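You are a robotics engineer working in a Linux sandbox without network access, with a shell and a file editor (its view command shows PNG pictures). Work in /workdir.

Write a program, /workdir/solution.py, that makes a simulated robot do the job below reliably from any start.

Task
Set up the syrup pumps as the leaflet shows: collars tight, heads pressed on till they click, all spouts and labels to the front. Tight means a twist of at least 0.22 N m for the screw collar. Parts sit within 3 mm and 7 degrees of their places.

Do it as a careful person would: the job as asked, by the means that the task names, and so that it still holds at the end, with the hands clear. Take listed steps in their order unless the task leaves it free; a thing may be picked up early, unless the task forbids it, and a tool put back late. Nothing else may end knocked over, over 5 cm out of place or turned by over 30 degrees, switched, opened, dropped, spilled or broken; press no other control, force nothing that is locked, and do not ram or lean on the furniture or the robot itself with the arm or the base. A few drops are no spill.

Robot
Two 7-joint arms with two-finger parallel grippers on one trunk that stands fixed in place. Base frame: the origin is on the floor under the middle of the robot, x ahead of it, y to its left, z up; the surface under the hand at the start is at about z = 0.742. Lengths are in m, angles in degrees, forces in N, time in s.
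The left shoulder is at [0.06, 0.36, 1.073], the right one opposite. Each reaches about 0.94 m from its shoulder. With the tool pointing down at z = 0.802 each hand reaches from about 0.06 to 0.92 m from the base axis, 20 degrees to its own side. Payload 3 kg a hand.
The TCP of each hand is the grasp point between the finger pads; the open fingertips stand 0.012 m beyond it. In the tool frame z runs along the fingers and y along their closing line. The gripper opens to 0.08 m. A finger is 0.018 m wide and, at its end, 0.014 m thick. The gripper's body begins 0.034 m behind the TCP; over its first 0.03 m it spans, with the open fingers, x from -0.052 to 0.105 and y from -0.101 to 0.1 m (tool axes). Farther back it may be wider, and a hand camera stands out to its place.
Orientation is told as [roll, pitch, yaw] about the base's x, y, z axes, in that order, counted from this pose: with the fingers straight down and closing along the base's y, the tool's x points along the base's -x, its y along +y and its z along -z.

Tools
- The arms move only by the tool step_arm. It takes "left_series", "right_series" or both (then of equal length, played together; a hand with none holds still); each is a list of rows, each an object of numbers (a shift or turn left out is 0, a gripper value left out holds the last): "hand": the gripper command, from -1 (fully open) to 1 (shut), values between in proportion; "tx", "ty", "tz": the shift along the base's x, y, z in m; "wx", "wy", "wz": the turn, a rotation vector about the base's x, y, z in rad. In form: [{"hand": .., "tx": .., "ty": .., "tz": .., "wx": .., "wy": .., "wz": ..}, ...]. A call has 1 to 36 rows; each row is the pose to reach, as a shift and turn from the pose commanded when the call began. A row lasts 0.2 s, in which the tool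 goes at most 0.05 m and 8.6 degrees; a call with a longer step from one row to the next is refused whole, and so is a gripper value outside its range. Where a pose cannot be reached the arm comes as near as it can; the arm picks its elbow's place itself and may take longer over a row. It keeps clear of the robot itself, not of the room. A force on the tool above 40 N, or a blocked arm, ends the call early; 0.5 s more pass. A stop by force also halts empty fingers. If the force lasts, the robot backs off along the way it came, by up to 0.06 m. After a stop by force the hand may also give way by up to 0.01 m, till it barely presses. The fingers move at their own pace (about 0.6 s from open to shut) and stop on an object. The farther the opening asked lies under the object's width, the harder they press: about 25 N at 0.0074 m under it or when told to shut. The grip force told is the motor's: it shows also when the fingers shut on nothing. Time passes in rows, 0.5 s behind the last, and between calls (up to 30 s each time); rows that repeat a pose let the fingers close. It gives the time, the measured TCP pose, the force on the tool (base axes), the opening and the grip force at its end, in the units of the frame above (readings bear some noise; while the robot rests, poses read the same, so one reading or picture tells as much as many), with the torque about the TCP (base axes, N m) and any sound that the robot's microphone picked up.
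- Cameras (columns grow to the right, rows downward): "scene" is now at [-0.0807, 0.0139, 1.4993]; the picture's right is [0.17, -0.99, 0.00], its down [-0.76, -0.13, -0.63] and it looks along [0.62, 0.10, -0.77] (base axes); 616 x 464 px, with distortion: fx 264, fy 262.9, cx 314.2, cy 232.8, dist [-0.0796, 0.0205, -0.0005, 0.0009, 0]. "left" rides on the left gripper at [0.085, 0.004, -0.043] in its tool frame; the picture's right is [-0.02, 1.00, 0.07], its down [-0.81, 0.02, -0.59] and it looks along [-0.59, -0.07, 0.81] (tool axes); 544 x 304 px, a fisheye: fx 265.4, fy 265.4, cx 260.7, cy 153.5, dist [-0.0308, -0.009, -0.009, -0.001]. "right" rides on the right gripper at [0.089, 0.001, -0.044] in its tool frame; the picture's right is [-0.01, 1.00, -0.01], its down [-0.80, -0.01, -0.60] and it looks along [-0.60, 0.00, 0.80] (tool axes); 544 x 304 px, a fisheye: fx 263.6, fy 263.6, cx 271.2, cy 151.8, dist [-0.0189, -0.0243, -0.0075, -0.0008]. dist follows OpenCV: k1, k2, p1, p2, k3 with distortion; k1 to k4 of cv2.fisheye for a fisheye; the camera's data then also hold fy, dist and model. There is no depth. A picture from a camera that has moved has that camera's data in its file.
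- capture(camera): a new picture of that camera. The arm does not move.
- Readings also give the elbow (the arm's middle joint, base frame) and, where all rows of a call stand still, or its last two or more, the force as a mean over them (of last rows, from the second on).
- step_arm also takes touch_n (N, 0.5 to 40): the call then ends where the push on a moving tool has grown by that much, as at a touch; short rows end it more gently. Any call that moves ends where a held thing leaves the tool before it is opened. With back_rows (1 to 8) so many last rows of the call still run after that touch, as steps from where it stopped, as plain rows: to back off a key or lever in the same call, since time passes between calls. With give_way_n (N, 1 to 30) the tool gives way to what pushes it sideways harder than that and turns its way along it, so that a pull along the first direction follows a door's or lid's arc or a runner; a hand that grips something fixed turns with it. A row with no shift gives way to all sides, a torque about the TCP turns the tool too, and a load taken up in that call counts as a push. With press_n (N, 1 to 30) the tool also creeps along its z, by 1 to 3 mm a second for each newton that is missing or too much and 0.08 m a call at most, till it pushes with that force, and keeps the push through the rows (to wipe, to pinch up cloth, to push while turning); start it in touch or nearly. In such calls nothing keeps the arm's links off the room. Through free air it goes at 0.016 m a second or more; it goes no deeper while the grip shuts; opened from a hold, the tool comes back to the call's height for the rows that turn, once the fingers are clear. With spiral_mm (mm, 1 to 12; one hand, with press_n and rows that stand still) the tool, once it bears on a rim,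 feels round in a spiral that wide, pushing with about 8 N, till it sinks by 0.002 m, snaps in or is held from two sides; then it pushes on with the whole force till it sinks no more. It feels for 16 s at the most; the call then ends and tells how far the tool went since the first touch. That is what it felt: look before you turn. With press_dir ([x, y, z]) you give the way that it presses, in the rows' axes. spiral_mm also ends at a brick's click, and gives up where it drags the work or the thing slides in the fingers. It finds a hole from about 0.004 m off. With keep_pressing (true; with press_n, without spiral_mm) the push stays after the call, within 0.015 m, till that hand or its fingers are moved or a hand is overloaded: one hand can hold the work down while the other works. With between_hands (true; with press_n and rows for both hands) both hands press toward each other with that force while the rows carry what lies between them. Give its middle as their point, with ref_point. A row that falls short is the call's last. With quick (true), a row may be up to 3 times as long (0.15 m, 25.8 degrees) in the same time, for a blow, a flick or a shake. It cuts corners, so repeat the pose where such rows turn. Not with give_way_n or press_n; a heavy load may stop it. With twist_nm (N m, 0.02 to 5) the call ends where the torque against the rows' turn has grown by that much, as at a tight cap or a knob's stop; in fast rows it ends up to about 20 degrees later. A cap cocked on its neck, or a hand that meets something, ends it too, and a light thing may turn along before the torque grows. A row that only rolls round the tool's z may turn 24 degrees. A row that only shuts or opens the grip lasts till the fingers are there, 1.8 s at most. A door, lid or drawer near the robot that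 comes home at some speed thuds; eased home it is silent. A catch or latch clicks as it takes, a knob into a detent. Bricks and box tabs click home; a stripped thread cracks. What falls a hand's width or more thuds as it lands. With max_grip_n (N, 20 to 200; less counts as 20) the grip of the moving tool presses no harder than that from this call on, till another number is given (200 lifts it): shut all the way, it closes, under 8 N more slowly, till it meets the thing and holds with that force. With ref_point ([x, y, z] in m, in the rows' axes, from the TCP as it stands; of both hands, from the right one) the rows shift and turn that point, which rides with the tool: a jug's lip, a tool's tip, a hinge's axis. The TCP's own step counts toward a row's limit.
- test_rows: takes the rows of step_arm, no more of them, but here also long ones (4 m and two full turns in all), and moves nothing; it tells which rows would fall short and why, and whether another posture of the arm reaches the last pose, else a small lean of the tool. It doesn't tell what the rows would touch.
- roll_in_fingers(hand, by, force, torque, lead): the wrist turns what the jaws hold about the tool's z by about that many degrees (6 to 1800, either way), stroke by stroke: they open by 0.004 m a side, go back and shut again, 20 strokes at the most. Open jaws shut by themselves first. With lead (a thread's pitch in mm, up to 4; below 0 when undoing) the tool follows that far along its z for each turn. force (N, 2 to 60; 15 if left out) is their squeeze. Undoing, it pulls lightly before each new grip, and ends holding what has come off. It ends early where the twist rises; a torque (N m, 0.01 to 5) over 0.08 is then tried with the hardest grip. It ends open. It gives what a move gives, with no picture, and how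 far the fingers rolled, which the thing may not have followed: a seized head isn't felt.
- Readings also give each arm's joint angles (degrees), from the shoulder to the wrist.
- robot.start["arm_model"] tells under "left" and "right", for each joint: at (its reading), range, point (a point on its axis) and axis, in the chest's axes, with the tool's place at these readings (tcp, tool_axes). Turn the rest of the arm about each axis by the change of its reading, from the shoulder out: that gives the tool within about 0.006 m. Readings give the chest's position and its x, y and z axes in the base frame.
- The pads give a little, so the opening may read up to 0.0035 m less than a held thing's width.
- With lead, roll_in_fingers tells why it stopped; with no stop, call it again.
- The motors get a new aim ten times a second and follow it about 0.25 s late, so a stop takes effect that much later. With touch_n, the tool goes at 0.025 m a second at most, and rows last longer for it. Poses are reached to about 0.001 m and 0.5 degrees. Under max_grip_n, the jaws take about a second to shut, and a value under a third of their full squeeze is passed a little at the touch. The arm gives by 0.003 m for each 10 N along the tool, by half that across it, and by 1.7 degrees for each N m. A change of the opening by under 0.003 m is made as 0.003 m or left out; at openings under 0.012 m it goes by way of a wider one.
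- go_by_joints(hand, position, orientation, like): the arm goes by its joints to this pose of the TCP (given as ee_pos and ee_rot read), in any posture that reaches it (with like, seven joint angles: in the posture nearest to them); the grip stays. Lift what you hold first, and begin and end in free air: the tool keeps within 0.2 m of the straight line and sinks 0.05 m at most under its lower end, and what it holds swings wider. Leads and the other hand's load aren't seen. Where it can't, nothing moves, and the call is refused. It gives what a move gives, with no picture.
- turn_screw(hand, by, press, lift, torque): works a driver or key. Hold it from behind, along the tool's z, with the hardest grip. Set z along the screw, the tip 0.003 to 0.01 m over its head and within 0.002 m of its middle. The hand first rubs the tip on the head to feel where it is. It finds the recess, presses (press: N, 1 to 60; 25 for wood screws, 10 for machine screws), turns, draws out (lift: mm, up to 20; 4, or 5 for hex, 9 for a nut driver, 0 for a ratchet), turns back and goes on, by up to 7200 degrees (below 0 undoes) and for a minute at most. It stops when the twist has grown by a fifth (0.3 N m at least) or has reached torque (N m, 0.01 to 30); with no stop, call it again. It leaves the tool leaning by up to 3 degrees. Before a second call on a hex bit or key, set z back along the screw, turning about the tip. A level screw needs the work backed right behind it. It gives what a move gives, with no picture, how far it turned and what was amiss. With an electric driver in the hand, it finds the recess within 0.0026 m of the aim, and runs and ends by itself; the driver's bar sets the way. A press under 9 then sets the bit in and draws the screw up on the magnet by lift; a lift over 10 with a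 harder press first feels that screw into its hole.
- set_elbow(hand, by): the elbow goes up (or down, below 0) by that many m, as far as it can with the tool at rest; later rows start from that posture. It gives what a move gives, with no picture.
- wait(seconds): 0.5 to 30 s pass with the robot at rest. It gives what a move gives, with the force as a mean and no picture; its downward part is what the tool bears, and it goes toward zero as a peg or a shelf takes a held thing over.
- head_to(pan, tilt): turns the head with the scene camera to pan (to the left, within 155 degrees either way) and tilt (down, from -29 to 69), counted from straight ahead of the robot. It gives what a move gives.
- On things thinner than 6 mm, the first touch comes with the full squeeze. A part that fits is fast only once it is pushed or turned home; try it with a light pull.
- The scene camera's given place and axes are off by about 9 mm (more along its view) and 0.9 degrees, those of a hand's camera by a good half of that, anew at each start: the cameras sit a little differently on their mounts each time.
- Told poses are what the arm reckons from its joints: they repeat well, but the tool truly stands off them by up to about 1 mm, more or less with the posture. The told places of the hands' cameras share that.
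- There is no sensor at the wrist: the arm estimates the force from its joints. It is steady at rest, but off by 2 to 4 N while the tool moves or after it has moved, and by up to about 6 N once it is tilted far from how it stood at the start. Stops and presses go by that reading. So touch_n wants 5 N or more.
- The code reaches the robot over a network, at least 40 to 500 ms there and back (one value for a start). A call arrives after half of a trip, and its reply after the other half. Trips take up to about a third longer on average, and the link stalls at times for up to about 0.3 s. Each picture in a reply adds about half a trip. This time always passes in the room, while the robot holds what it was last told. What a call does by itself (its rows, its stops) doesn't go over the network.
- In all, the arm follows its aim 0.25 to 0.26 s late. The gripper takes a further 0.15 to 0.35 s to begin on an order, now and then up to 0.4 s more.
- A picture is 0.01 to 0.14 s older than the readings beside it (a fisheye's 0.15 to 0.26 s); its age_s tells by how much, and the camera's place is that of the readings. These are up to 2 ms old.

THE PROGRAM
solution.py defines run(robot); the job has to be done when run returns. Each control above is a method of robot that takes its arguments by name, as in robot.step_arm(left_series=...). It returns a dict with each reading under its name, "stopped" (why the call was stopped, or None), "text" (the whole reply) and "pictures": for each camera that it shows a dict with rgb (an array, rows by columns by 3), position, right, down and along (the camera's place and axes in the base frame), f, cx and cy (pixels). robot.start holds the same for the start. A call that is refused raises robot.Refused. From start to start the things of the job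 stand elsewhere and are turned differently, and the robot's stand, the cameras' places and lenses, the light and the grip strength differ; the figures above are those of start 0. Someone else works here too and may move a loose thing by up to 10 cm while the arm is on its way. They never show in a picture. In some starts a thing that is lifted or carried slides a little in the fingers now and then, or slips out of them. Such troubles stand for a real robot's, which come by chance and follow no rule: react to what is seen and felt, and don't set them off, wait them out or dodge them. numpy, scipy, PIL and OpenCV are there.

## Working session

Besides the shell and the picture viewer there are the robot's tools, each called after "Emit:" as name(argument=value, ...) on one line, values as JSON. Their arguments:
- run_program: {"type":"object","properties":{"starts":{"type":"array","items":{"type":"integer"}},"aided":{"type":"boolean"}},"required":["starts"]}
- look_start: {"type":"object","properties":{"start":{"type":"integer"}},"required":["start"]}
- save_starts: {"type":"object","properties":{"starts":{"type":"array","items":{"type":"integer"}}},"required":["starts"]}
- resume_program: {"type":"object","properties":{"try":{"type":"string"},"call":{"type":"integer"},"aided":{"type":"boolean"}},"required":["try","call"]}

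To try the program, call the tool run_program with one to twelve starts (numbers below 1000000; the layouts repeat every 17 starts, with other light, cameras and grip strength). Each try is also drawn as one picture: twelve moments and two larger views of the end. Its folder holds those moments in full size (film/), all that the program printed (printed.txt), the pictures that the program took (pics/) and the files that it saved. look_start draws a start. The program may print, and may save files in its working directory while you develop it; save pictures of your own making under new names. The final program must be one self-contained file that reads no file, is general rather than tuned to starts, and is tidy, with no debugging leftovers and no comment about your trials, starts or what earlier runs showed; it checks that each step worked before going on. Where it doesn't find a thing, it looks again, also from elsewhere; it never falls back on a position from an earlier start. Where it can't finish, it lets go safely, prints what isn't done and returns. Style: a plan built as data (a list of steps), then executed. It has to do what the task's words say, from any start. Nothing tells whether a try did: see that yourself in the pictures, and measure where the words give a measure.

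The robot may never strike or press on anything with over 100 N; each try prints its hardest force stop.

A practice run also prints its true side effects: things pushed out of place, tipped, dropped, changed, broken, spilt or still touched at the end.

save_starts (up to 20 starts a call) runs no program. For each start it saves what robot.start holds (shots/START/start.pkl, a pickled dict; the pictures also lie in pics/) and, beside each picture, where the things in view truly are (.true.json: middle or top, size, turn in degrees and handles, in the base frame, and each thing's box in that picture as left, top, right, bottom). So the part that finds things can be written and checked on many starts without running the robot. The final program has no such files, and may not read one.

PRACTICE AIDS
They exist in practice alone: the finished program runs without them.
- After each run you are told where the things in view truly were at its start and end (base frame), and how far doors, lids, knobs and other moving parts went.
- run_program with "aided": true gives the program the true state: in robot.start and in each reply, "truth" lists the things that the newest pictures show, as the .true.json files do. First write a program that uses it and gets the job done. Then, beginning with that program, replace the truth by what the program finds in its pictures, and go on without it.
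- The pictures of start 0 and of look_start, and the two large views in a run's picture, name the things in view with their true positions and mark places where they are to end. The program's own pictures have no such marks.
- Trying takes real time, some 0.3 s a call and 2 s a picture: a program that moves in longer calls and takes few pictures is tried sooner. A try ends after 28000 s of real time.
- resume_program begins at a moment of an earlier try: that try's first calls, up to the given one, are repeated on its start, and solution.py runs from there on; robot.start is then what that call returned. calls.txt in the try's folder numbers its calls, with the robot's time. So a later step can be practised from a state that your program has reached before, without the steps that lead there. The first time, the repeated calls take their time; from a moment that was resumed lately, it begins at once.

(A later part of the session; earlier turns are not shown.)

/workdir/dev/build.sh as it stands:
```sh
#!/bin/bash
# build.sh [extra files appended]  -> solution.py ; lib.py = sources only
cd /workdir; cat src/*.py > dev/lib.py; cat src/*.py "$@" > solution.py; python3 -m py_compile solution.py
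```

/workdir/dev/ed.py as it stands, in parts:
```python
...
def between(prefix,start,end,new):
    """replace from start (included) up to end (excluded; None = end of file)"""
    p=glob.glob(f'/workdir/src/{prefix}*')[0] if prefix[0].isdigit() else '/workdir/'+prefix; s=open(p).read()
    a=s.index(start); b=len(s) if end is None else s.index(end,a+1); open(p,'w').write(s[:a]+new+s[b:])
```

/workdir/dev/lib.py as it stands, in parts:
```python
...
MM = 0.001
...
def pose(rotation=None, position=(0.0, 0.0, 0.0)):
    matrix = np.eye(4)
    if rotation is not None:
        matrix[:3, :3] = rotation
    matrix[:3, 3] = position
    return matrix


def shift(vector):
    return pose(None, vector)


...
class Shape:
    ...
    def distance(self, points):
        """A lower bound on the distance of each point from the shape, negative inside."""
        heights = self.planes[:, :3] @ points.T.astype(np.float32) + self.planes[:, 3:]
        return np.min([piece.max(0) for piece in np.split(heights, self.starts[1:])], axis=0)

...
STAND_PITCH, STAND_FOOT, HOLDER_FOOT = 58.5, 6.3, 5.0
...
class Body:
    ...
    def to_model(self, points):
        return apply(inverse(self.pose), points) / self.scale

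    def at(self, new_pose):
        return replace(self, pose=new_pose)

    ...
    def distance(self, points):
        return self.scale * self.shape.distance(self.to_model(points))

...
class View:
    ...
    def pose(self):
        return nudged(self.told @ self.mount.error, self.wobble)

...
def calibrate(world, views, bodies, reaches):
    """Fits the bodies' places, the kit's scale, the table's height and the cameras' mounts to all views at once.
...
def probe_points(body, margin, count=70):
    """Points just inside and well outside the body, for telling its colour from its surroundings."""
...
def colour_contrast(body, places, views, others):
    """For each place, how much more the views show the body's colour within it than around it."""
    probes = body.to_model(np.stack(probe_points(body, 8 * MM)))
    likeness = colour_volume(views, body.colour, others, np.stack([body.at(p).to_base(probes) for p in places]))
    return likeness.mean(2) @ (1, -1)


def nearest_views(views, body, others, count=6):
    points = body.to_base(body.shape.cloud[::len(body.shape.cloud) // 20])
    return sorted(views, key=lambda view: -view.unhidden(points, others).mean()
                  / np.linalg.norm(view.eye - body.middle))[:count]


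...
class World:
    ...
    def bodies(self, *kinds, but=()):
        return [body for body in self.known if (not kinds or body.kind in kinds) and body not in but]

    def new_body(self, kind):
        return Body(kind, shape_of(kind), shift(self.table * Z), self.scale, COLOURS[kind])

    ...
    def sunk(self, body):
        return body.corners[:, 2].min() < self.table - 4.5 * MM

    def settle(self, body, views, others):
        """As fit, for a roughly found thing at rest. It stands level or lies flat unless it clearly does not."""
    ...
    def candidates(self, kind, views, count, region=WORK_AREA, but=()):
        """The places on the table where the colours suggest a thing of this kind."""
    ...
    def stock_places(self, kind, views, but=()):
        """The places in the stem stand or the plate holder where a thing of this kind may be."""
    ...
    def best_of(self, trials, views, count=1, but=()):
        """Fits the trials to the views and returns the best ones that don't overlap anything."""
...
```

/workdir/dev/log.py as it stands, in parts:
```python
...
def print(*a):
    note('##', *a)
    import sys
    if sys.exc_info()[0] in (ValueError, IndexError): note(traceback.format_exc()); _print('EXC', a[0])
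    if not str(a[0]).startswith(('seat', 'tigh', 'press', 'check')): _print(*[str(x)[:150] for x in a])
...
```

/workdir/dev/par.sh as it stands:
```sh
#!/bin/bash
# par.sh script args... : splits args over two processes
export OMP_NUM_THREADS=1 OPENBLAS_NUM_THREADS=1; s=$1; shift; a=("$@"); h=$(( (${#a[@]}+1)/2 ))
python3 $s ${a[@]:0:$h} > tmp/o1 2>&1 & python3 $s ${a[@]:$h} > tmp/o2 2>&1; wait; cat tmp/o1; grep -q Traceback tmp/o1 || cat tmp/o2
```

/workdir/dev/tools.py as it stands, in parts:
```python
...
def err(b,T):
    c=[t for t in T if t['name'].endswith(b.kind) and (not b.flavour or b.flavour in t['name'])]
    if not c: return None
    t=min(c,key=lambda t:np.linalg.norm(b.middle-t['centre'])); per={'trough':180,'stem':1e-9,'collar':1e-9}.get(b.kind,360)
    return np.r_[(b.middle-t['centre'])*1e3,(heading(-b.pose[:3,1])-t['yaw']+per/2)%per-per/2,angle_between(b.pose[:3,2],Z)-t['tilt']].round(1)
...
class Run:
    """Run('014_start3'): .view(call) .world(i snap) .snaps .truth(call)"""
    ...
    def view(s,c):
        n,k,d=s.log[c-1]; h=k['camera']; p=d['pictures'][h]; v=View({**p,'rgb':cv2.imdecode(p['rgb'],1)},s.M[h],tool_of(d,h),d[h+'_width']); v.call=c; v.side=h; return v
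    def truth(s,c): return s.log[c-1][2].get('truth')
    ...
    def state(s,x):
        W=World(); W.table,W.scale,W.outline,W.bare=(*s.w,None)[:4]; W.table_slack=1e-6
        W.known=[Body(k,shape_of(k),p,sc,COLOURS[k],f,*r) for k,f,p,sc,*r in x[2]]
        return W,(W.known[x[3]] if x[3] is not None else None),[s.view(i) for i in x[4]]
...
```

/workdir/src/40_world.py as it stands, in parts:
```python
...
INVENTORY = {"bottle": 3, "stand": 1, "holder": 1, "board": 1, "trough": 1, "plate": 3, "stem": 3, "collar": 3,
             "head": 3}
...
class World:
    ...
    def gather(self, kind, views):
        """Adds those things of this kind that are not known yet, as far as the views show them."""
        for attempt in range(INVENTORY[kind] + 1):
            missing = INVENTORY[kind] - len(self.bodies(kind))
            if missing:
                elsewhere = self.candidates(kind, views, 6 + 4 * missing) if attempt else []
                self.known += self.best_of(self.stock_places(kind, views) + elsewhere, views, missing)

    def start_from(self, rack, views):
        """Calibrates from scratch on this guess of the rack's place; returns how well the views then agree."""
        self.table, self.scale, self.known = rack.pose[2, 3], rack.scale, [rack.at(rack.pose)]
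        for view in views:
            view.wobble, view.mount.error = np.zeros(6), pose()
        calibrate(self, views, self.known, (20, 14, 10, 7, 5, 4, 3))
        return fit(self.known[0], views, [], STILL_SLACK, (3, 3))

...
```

```bash
cd /workdir && cat tmp/d136.py; cat src/35_search.py; dev/p <<'E'
import lib
r=Run('047_start136'); s=[x for x in r.snaps if x[1]=='survey'][0]; W,_,_=r.state(s)
V=[r.view(c) for c in r.caps if c<=s[0]]; T=[t for c in r.caps if c<=s[0] for t in r.truth(c) or []]
calibrate(W,V,W.bodies('rack'),(3,3,2,2)); W.known=W.bodies('rack','leaflet','bottle','stand','holder','board','trough')
for att in range(2):
    others=W.bodies(); rows=[]
    tr=W.stock_places('plate',V); n=len(tr); tr+=W.candidates('plate',V,10) if att else []
    for i,t in enumerate(tr):
        near=nearest_views(V,t,others); e=W.settle(t,near,others); c=colour_contrast(t,[t.pose],near,others)[0]
        inner=probe_points(t,6*MM)[0]
        rows.append((round(e*np.sqrt(max(c,0)),2),round(e,2),round(c,2),i<n,err(t,T).round(0).tolist(),W.sunk(t),round(max(np.mean(o.distance(inner)<-2*MM) for o in others),2)))
    for x in sorted(rows,reverse=True)[:14]: print(*x)
    W.known+=W.best_of(tr,V,3-len(W.bodies('plate'))); print(len(W.bodies('plate')))
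E
```

```text
import sys; sys.path.insert(0,'/workdir/dev')
from tools import *
r=Run('047_start136'); s=[x for x in r.snaps if x[1]=='survey'][0]; W,_,_=r.state(s)
V=[r.view(c) for c in r.caps if c<=s[0]]; T=[t for c in r.caps if c<=s[0] for t in r.truth(c) or []]
calibrate(W,V,W.bodies('rack'),(3,3,2,2))
ghost=[b for b in W.bodies('plate') if b.flavour=='honey'][0]
W.known=W.bodies('rack','leaflet','bottle','stand','holder','board','trough'); others=W.bodies()
body=W.new_body('plate'); h=W.bodies('holder')[0]
places=[h.pose @ shift(np.array([0, y, HOLDER_FOOT]) * MM * W.scale) for y in range(-96, 97, 8)]
print(colour_contrast(body,places,V,others).round(2))
trials=W.stock_places('plate',V)+[ghost]; ghost.flavour=None
for t in trials:
    p0=t.middle; near=nearest_views(V,t,others); e=W.settle(t,near,others); c=colour_contrast(t,[t.pose],near,others)[0]
    print(p0.round(3),'edge %.2f col %.2f merit %.2f'%(e,c,e*max(c,0)**.5),t.on_a_face,W.sunk(t),err(t,T).round(1))
hp=body.at(places[3]) if np.linalg.norm(places[3][:2,3]-(0.546,-0.181))<0.03 else body.at(places[-3])
near=nearest_views(V,hp,others)
cv2.imwrite('tmp/a.png',grid(crops(near[:5],hp)+crops(nearest_views(V,ghost,others)[:4],ghost),6)[...,::-1])

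# ---------------------------------------------------------------------------------------------- searching

def colour_volume(views, colour, blockers, grid):
    """How well all the views that see a grid point agree on the colour there."""
    total, weight = np.zeros(grid.shape[:-1], np.float32), np.zeros(grid.shape[:-1], np.float32)
    for view in views:
        pixels, inside = view.project(grid)
        distance = np.linalg.norm(grid[inside] - view.eye, axis=-1)
        maps = np.dstack([np.sqrt(view.colours[colour]), view.depth_map(blockers, colour)])
        likeness, free = view.sample(maps, pixels[inside]).T
        seen = (distance < free) * 0.3 / np.maximum(distance, 0.2)
        total[inside] += seen * likeness
        weight[inside] += seen
    return (total / (weight + 0.15)) ** 3


def probe_points(body, margin, count=70):
    """Points just inside and well outside the body, for telling its colour from its surroundings."""
    shape = body.shape
    inner, around = (body.to_base(shape.skin + depth * shape.skin_normals) for depth in (-1.5 * MM, margin))
    low, high = inner[:, 2].min() - 2 * MM, inner[:, 2].max() + 2 * MM
    around = around[(around[:, 2] > low) & (around[:, 2] < high)]
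    for drop in np.arange((low - high) * (body.kind == "stand"), high - low, margin):
        around = around[body.distance(around - drop * Z) > 0.7 * margin]
    picker = np.random.default_rng(0)
    return picker.choice(inner, count), picker.choice(around, count)


def search(body, rests, yaws, views, blockers, region, cell):
    """Likely poses of the body with their scores, best first: rest poses, turned and shifted within the region."""
    probes = [probe_points(body.at(rest), max(6 * MM, 1.7 * cell)) for rest in rests]
    everything = np.vstack([points for both in probes for points in both])
    pad = int(np.linalg.norm(everything[:, :2], axis=1).max() / cell) + 2
    floor, storey = everything[:, 2].min(), 1.5 * cell
    xs, ys = (np.arange(low - pad * cell, high + pad * cell, cell) for low, high in zip(*region))
    zs = np.arange(floor, everything[:, 2].max() + storey, storey)
    grid = np.stack(np.meshgrid(zs, xs, ys, indexing="ij"), -1)[..., [1, 2, 0]].astype(np.float32)
    volume = colour_volume(views, body.colour, blockers, grid)
    width, length = len(xs) - 2 * pad, len(ys) - 2 * pad
    found = []
    for rest, (inner, around) in zip(rests, probes):
        scores = np.zeros((len(yaws), width, length), np.float32)
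        for score, yaw in zip(scores, yaws):
            for points, gather in ((inner, np.add), (around, np.subtract)):
                cells = (apply(turn(Z, yaw), points) - floor * Z) / (cell, cell, storey) + (pad, pad, 0)
                for i, j, k in cells.round().astype(int):
                    gather(score, volume[k, i:i + width, j:j + length], out=score)
        best = scores.max(0) / len(inner)
        peaks = np.argwhere((best == ndimage.maximum_filter(best, 9)) & (best > 0.04))
        found += [(best[i, j], shift((xs[i + pad], ys[j + pad], 0)) @ turn(Z, yaws[scores[:, i, j].argmax()]) @ rest)
                  for i, j in peaks]
    return sorted(found, key=lambda entry: -entry[0])


def tumbled(body, views, blockers, low, high, count=6):
    """Likely poses of a body that may lean in any way within the box: random ones, varied toward its colour."""
    shape, picker, cell = body.shape, np.random.default_rng(0), np.cbrt(np.prod(high - low) / 6e5)
    grid = np.stack(np.meshgrid(*map(np.arange, low, high, [cell] * 3), indexing="ij"), -1).astype(np.float32)
    volume = colour_volume(views, body.colour, blockers, grid) + 1e-6
    likely = volume > 0.02
    volume[likely] *= np.min([other.distance(grid[likely]) for other in blockers], axis=0) > -1 * MM
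    centre, some = shape.centre, picker.choice(len(shape.skin), 90)
    probes = body.scale * (shape.skin[some] - centre) + np.multiply.outer((-1.5 * MM, 7 * MM), shape.skin_normals[some])

    def scores(twists):
        turns = Rotation.from_rotvec(twists[..., 3:].reshape(-1, 3)).as_matrix()
        points = probes @ turns.swapaxes(1, 2)[:, None] + twists[..., :3].reshape(-1, 1, 1, 3)
        likeness = ndimage.map_coordinates(volume, np.moveaxis(points - low, -1, 0) / cell, order=1)
        return (likeness.mean(2) @ (1, -0.6)).reshape(twists.shape[:-1])

    odds = volume.ravel().astype(float) ** 2
    twists = np.hstack([picker.choice(grid.reshape(-1, 3), 8000, p=odds / odds.sum()),
                        Rotation.from_quat(picker.normal(size=(8000, 4))).as_rotvec()])
    twists = twists[np.argsort(-scores(twists))[:80]]
    for spread in np.geomspace(1, 0.1, 14):
        steps = picker.normal(size=(80, 30, 6)) * np.linspace(0, spread, 30)[:, None] * np.repeat((0.012, 0.6), 3)
        twists += steps[np.arange(80), scores(twists[:, None] + steps).argmax(1)]
    chosen = []
    for twist in twists[np.argsort(-scores(twists))]:
        trial = body.at(nudged(pose(), twist) @ shift(-body.scale * centre))
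        if len(chosen) < count and not any(map(trial.matches, chosen)):
            chosen.append(trial)
    return chosen


def with_look_alikes(trials):
    """The trials, also in those other poses that colours alone don't tell from them."""
    def changes(trial):
        if trial.kind == "bottle":
            return [turn(Z, 30), turn(Z, 60)] if trial.pose[2, 2] > 0.9 else [turn(X, 180)]
        if trial.kind == "trough":
            return [shift(4 * MM * X), shift(-4 * MM * X)]
        return [turn(Z, 15), turn(Z, -15)] if trial.kind == "stand" else []

    return trials + [trial.turned(change, about=50 * MM * Z) for trial in trials for change in changes(trial)]


def colour_contrast(body, places, views, others):
    """For each place, how much more the views show the body's colour within it than around it."""
    probes = body.to_model(np.stack(probe_points(body, 8 * MM)))
    likeness = colour_volume(views, body.colour, others, np.stack([body.at(p).to_base(probes) for p in places]))
    return likeness.mean(2) @ (1, -1)


def nearest_views(views, body, others, count=6):
    points = body.to_base(body.shape.cloud[::len(body.shape.cloud) // 20])
    return sorted(views, key=lambda view: -view.unhidden(points, others).mean()
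                  / np.linalg.norm(view.eye - body.middle))[:count]

0.45 0.68 0.44 True [1.0, -1.0, -1.0, 179.0, 0.0] False 0.0
0.45 0.68 0.44 True [1.0, -1.0, -1.0, 179.0, 0.0] False 0.0
0.45 0.68 0.44 True [1.0, -1.0, -1.0, 179.0, 0.0] False 0.0
0.45 0.68 0.44 True [1.0, -1.0, -1.0, 179.0, 0.0] False 0.0
0.3 0.47 0.41 True [-0.0, -3.0, -1.0, 179.0, 0.0] False 0.0
0.26 0.52 0.26 True [2.0, -1.0, -1.0, -0.0, 0.0] False 0.0
0.26 0.52 0.26 True [2.0, -1.0, -1.0, -0.0, 0.0] False 0.0
0.26 0.51 0.26 True [2.0, -1.0, -1.0, -0.0, 0.0] False 0.0
0.23 0.39 0.34 True [0.0, -3.0, -5.0, -2.0, 6.0] False 0.01
0.18 0.33 0.29 True [1.0, -2.0, -1.0, 1.0, 0.0] False 0.0
0.18 0.33 0.29 True [1.0, -2.0, -1.0, -0.0, 0.0] False 0.0
0.18 0.31 0.36 True [3.0, -0.0, -3.0, 4.0, 7.0] False 0.03
0.17 0.3 0.3 True [1.0, -2.0, -1.0, 2.0, 0.0] False 0.0
0.15 0.28 0.3 True [4.0, 15.0, -1.0, -179.0, 0.0] False 0.0
2
0.23 0.39 0.34 True [0.0, -3.0, -5.0, -2.0, 6.0] False 0.01
0.2 0.65 0.1 False [123.0, 9.0, -22.0, -3.0, 90.0] False 0.07
0.18 0.33 0.3 False [1.0, -2.0, -1.0, 1.0, 0.0] False 0.0
0.18 0.33 0.29 True [1.0, -2.0, -1.0, 1.0, 0.0] False 0.0
0.18 0.33 0.29 True [1.0, -2.0, -1.0, -0.0, 0.0] False 0.0
0.18 0.31 0.36 True [3.0, -0.0, -3.0, 4.0, 7.0] False 0.03
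0.17 0.3 0.3 True [1.0, -2.0, -1.0, 2.0, 0.0] False 0.0
0.11 0.25 0.21 True [-6.0, -32.0, -5.0, 1.0, 3.0] False 0.03
0.09 0.23 0.17 False [490.0, -106.0, -1.0, -6.0, 21.0] False 0.0
0.08 0.18 0.17 True [-4.0, -25.0, -1.0, 5.0, 0.0] False 0.0
0.07 0.17 0.17 True [-5.0, -31.0, -1.0, 4.0, 0.0] False 0.0
0.04 0.18 0.04 False [-171.0, -295.0, -1.0, -88.0, 0.0] False 0.0
0.04 0.11 0.11 False [-3.0, -5.0, -7.0, 28.0, 90.0] False 0.0
0.03 0.16 0.04 False [-232.0, -248.0, -1.0, -179.0, 0.0] False 0.0
3
```

```bash
cd /workdir && dev/e <<'E'
between('40','''    def gather(self, kind, views):''','''    def start_from(self''','''    def gather(self, kind, views):
        """Adds those things of this kind that are not known yet, as far as the views show them; the stock first."""
        for in_stock in np.repeat((True, False), INVENTORY[kind]):
            missing = INVENTORY[kind] - len(self.bodies(kind))
            if missing:
                trials = self.stock_places(kind, views) if in_stock else self.candidates(kind, views, 6 + 4 * missing)
                self.known += self.best_of(trials, views, missing)

''')
E
grep -n -A12 'def gather' src/40_world.py
cat > tmp/tgh.py <<'E'
import sys; sys.path.insert(0,'/workdir/dev')
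from tools import *
for name in sys.argv[1:]:
    r=Run(name); s=[x for x in r.snaps if x[1]=='survey'][0]; W,_,_=r.state(s)
    V=[r.view(c) for c in r.caps if c<=s[0]]; T=[t for c in r.caps if c<=s[0] for t in r.truth(c) or []]
    calibrate(W,V,W.bodies('rack'),(3,3,2,2)); W.known=W.bodies(but=W.bodies('plate','stem')); out=[]
    for k in('plate','stem'):
        W.gather(k,V)
        for b in W.bodies(k):
            e=err(b,T)
            if np.abs(e[:3]).max()>2.5 or abs(e[4])>5: out.append(f'{b.kind} {e.round(0)}')
        out+=[f'{k} ghost {err(b,T).round(0)}' for b in W.best_of(W.stock_places(k,V),V)]
    print(name,out,flush=True); Run.view.cache_clear()
E
time dev/par.sh tmp/tgh.py $(ls runs | grep -E '^04[367]_start') | grep -v '\[\]'
```

```text
220:    def gather(self, kind, views):
221-        """Adds those things of this kind that are not known yet, as far as the views show them; the stock first."""
222-        for in_stock in np.repeat((True, False), INVENTORY[kind]):
223-            missing = INVENTORY[kind] - len(self.bodies(kind))
224-            if missing:
225-                trials = self.stock_places(kind, views) if in_stock else self.candidates(kind, views, 6 + 4 * missing)
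226-                self.known += self.best_of(trials, views, missing)
227-
228-    def start_from(self, rack, views):
229-        """Calibrates from scratch on this guess of the rack's place; returns how well the views then agree."""
230-        self.table, self.scale, self.known = rack.pose[2, 3], rack.scale, [rack.at(rack.pose)]
231-        for view in views:
232-            view.wobble, view.mount.error = np.zeros(6), pose()
043_start107 ['plate [ -1.  -2.  -4. 180.   4.]']
043_start109 ['plate ghost [ -5.  18.  -0. 177.   0.]']
046_start117 ['plate [ -16.   30.    1. -180.    0.]']
047_start126 ['plate [  3.  -0.  -1. 178.   0.]', 'plate ghost [ -5.  21.  -1. 179.   0.]']
047_start127 ['plate [  -5.   34.   -0. -180.    0.]']
047_start132 ['plate [   0.   -1.   -5. -179.    3.]']
047_start136 ['plate [ 0. -3. -5. -2.  6.]']
real	2m31.474s
user	4m53.109s
sys	0m1.395s
```

```bash
cd /workdir && dev/p <<'E'
for name in('046_start117','047_start127'):
    r=Run(name); s=[x for x in r.snaps if x[1]=='survey'][0]; W,_,_=r.state(s)
    V=[r.view(c) for c in r.caps if c<=s[0]]; T=[t for c in r.caps if c<=s[0] for t in r.truth(c) or []]
    calibrate(W,V,W.bodies('rack'),(3,3,2,2)); h=W.bodies('holder')[0]; print([(h.to_model(b.pose[:3,3])*1e3).round(0) for b in W.bodies('plate')]); W.known=W.bodies(but=W.bodies('plate','stem'))
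    for att in range(2):
        others=W.bodies(); rows=[]
        print(colour_contrast(W.new_body('plate'),[h.pose @ shift(np.array([0, y, HOLDER_FOOT]) * MM * W.scale) for y in range(-96, 97, 8)],V,others).round(2))
        tr=W.stock_places('plate',V); n=len(tr); tr+=W.candidates('plate',V,10) if att else []
        for i,t in enumerate(tr):
            t=t.at(t.pose); near=nearest_views(V,t,others); e=W.settle(t,near,others); c=colour_contrast(t,[t.pose],near,others)[0]
            inner=probe_points(t,6*MM)[0]
            rows.append((round(e*np.sqrt(max(c,0)),2),round(e,2),round(c,2),i<n,err(t,T).round(0).tolist(),W.sunk(t),round(max(np.mean(o.distance(inner)<-2*MM) for o in others),2)))
        if att:
            for x in sorted(rows,reverse=True)[:6]: print(*x)
        W.known+=W.best_of(tr,V,3-len(W.bodies('plate'))); print(len(W.bodies('plate')))
E
```

```text
[array([  1., -55.,   5.]), array([ 2., 23.,  5.]), array([   1., -134.,    5.])]
[ 0.35  0.38  0.36  0.42  0.49  0.52  0.44  0.36  0.32  0.32  0.3   0.29  0.29  0.34  0.37  0.36  0.28  0.2   0.16  0.09  0.03  0.   -0.01 -0.   -0.  ]
2
[ 0.16  0.09  0.    0.   -0.01 -0.01 -0.01  0.01  0.02  0.01  0.02 -0.    0.    0.01 -0.01 -0.01  0.    0.01  0.    0.01  0.   -0.    0.   -0.    0.  ]
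0.39 0.48 0.64 False [-1.0, -1.0, 1.0, -180.0, 0.0] False 0.0
0.15 0.36 0.17 True [-16.0, 30.0, 1.0, -180.0, 0.0] False 0.04
0.14 0.35 0.16 True [14.0, -31.0, 1.0, -180.0, 0.0] False 0.04
0.11 0.25 0.19 False [263.0, 814.0, 1.0, 101.0, 0.0] False 0.0
0.1 0.19 0.28 False [-10.0, -11.0, -4.0, 178.0, 90.0] False 0.0
0.09 0.16 0.29 False [12.0, -7.0, -4.0, -124.0, 90.0] False 0.0
3
[array([ 0., 22.,  5.]), array([ -0., -56.,   5.]), array([  -0., -135.,    5.])]
[0.39 0.4  0.36 0.43 0.49 0.53 0.5  0.41 0.38 0.4  0.41 0.42 0.4  0.48 0.53 0.52 0.42 0.33 0.26 0.17 0.08 0.03 0.   0.   0.  ]
2
[ 0.16  0.09 -0.03 -0.06 -0.08 -0.1  -0.03  0.01 -0.    0.    0.06  0.   -0.   -0.01 -0.03 -0.03 -0.03 -0.01 -0.02 -0.01 -0.01  0.    0.   -0.    0.  ]
0.34 0.43 0.62 False [-1.0, 0.0, -0.0, 179.0, 0.0] False 0.0
0.16 0.34 0.21 True [-5.0, 34.0, -0.0, -180.0, 0.0] False 0.04
0.14 0.26 0.28 False [373.0, 757.0, -0.0, 95.0, 0.0] False 0.0
0.14 0.24 0.32 False [410.0, 757.0, -6.0, 71.0, 90.0] False 0.0
0.13 0.22 0.33 False [391.0, 760.0, -6.0, 73.0, 90.0] False 0.0
0.11 0.29 0.14 True [4.0, -32.0, -0.0, -3.0, 0.0] False 0.1
3
```

```bash
cd /workdir && dev/e <<'E'
sub('40','for y in range(-96, 97, 8)]','for y in range(-152, 153, 8)]')
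E
time dev/par.sh tmp/tgh.py $(ls runs | grep -E '^0(39|41|43|46|47)_start') | grep -v '\[\]'
```

```text
039_start80 ['stem [  3. 822. -52.  -0.  98.]']
039_start81 ['plate [   2.   -1.   -4. -179.    0.]']
039_start85 ['plate [ 0. -3. -5. -1.  4.]']
041_start90 ['plate [   0.   -2.   -3. -179.    1.]']
041_start92 ['plate ghost [  -4.   16.    0. -180.    0.]']
043_start107 ['plate [ -1.  -2.  -4. 180.   4.]']
043_start109 ['plate ghost [ -5.  18.  -0. 177.   0.]']
047_start126 ['plate [  3.  -0.  -1. 178.   0.]', 'plate ghost [ -5.  21.  -1. 179.   0.]']
047_start132 ['plate [   0.   -1.   -5. -179.    3.]']
047_start136 ['plate [ 0. -3. -5. -2.  6.]']
real	4m18.518s
user	8m24.871s
sys	0m2.482s
```

```bash
cd /workdir && dev/par.sh tmp/tsv.py 039_start80 047_start136; cat tmp/ts.py; dev/build.sh dev/log.py
```

```text
039_start80 bot26 sta47 hol48 boa33 tro35 pla44 ste22 col64 hea61 ['stand changed 1000 1 (old tilt 0)']
047_start136 bot27 sta56 hol35 boa46 tro36 pla19 ste34 col68 hea61 ['plate [ 0. -3. -5. -2.  6.]']
import sys; sys.path.insert(0,'/workdir/dev')
from tools import *
def cases(name):
    r=Run(name); seen={}
    for i,x in enumerate(r.snaps[:-1]):
        if x[1]!='search_for': continue
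        nxt=[c for c in r.caps if x[0]<c<=r.snaps[i+1][0]]
        n=len(nxt)-len([c for c in r.snaps[i+1][4] if c>x[0]])
        if n!=5 and not (r.snaps[i+1][1]=='search_for' and len(nxt)==5): continue
        W,p,v=r.state((*x[:4],[],*x[5:])); calls=list(x[4])+nxt[:5]
        T={tuple(t["centre"]):t for c in calls[-5:] for t in r.truth(c) or [] if t['name'].endswith(p.kind) and (not p.flavour or p.flavour in t['name'])}
        T=[t for t in T.values() if all(np.linalg.norm(b.middle-t['centre'])>.012 for b in W.bodies(p.kind,but=[p]))]
        if not T: continue
        t=min(T,key=lambda t:np.linalg.norm(p.middle-t['centre']))
        if np.abs(p.middle-t['centre'])[:2].max()>.13: continue
        key=(p.kind,tuple(np.round(t['centre'],2)))
        seen[key]=seen.get(key,0)+1
        if seen[key]>1: continue
        yield r,x[0],W,p,calls,t
if __name__=='__main__':
  for name in sys.argv[1:]:
    for r,c,W,p,calls,t in cases(name):
        views=[r.view(k) for k in calls]; s=p.middle[:2]; t0=time.process_time()
        W.find_again(p,views,.13); e=err(p,[t])
        if p.kind in('plate','collar'): e[4]=min(abs(e[4]),abs(e[4]+2*t['tilt']-180))
        bad=np.abs(e[:3]).max()>4 or abs(e[4])>10
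        print('BAD' if bad else 'ok ',name,c,p.kind,'tilt',t['tilt'],'foot %.0f'%((t['foot_top_z'][0]-W.table)*1e3),e.round(0),'%.0fs'%(time.process_time()-t0),flush=True)
```

Emit:
run_program(starts=[138,139,140,141,142,143,144,145,146,147,148,149], aided=true)

```text
start 138: the simulator could not run this start; take another

start 139: the simulator could not run this start; take another

start 140: the simulator could not run this start; take another

start 141: the simulator could not run this start; take another

start 142: the simulator could not run this start; take another

start 143: the simulator could not run this start; take another

start 144: the simulator could not run this start; take another

start 145: the simulator could not run this start; take another

start 146: the simulator could not run this start; take another

start 147: the simulator could not run this start; take another

start 148: the simulator could not run this start; take another

start 149: the simulator could not run this start; take another
```

```bash
cd /workdir; df -h . /tmp; du -sh runs tmp shots pics 2>/dev/null; free -m; ls -t runs | head -3; ps aux --sort=-%mem | head -5 | cut -c1-160; python3 -c "import solution; print('imports ok')"; wc solution.py
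```

```text
Filesystem      Size  Used Avail Use% Mounted on
/dev/vda        252G   18G   65G  21% /
/dev/vda        252G   18G   65G  21% /
16G	runs
117M	tmp
46M	shots
4.0K	pics
               total        used        free      shared  buff/cache   available
Mem:            3984         392        2223          13        1632        3592
Swap:              0           0           0
047_start135
047_start129
047_start132
USER       PID %CPU %MEM    VSZ   RSS TTY      STAT START   TIME COMMAND
root         1  0.4  0.3  68620 16020 ?        S<Ll Jan04   8:14 /process_api --firecracker-init --addr 0.0.0.0:2024 --max-ws-buffer-size 32768 --block-local-co
agent    19117  0.0  0.1   7112  4164 ?        R    19:55   0:00 ps aux --sort=-%mem
agent      450  0.0  0.0   6292  3800 ?        Ss   Jan04   0:01 bash /dev/fd/3
imports ok
  2524  16159 134057 solution.py
```

Emit:
run_program(starts=[150], aided=true)

```text
start 150: the program ran to its end; ended at 2292 s after 965 calls; force stops 0; side effects: none; picture: runs/049_start150/film.png
truly, at the start (base frame, m): drip trough middle [0.487, 0.162, 0.75], turned -63.0 degrees; maple plate middle [0.691, -0.183, 0.764], turned 83.0 degrees; maple bottle middle [0.576, 0.475, 0.798], turned -7.0 degrees; pump stem middle [0.823, -0.036, 0.821], turned -28.0 degrees; berry plate middle [0.7, -0.109, 0.764], turned 83.0 degrees; berry bottle middle [0.514, 0.365, 0.798], turned 15.0 degrees; pump stem middle [0.819, -0.092, 0.821], turned -49.0 degrees; honey plate middle [0.709, -0.035, 0.764], turned 83.0 degrees; honey bottle middle [0.446, 0.428, 0.798], turned 103.0 degrees; pump stem middle [0.814, -0.148, 0.821], turned 86.0 degrees; screw collar middle [0.518, 0.005, 0.751], turned -21.0 degrees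; pump head middle [0.578, 0.59, 0.753], turned -108.0 degrees; screw collar middle [0.614, -0.12, 0.751], turned -170.0 degrees; pump head middle [0.685, 0.519, 0.765], turned 129.0 degrees; screw collar middle [0.689, -0.283, 0.751], turned 167.0 degrees; pump head middle [0.717, 0.383, 0.751], turned 73.0 degrees
truly, at the end (base frame, m): drip trough middle [0.589, 0.175, 0.756], turned -76.0 degrees; maple plate middle [0.608, 0.261, 0.765], turned -76.0 degrees; maple bottle middle [0.656, 0.273, 0.804], turned -76.0 degrees; pump stem middle [0.695, 0.117, 0.831], turned -12.0 degrees; berry plate middle [0.628, 0.184, 0.765], turned -76.0 degrees; berry bottle middle [0.675, 0.195, 0.804], turned -76.0 degrees; pump stem middle [0.675, 0.196, 0.831], turned -22.0 degrees; honey plate middle [0.647, 0.107, 0.765], turned -76.0 degrees; honey bottle middle [0.695, 0.118, 0.804], turned -76.0 degrees; pump stem middle [0.656, 0.273, 0.831], turned 104.0 degrees; screw collar middle [0.656, 0.273, 0.859], turned 174.0 degrees; pump head middle [0.626, 0.266, 0.907], turned -76.0 degrees; screw collar middle [0.675, 0.195, 0.859], turned 55.0 degrees; pump head middle [0.645, 0.188, 0.907], turned -75.0 degrees; screw collar middle [0.695, 0.118, 0.859], turned 2.0 degrees; pump head middle [0.665, 0.11, 0.907], turned -75.0 degrees
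All steps are done.
```

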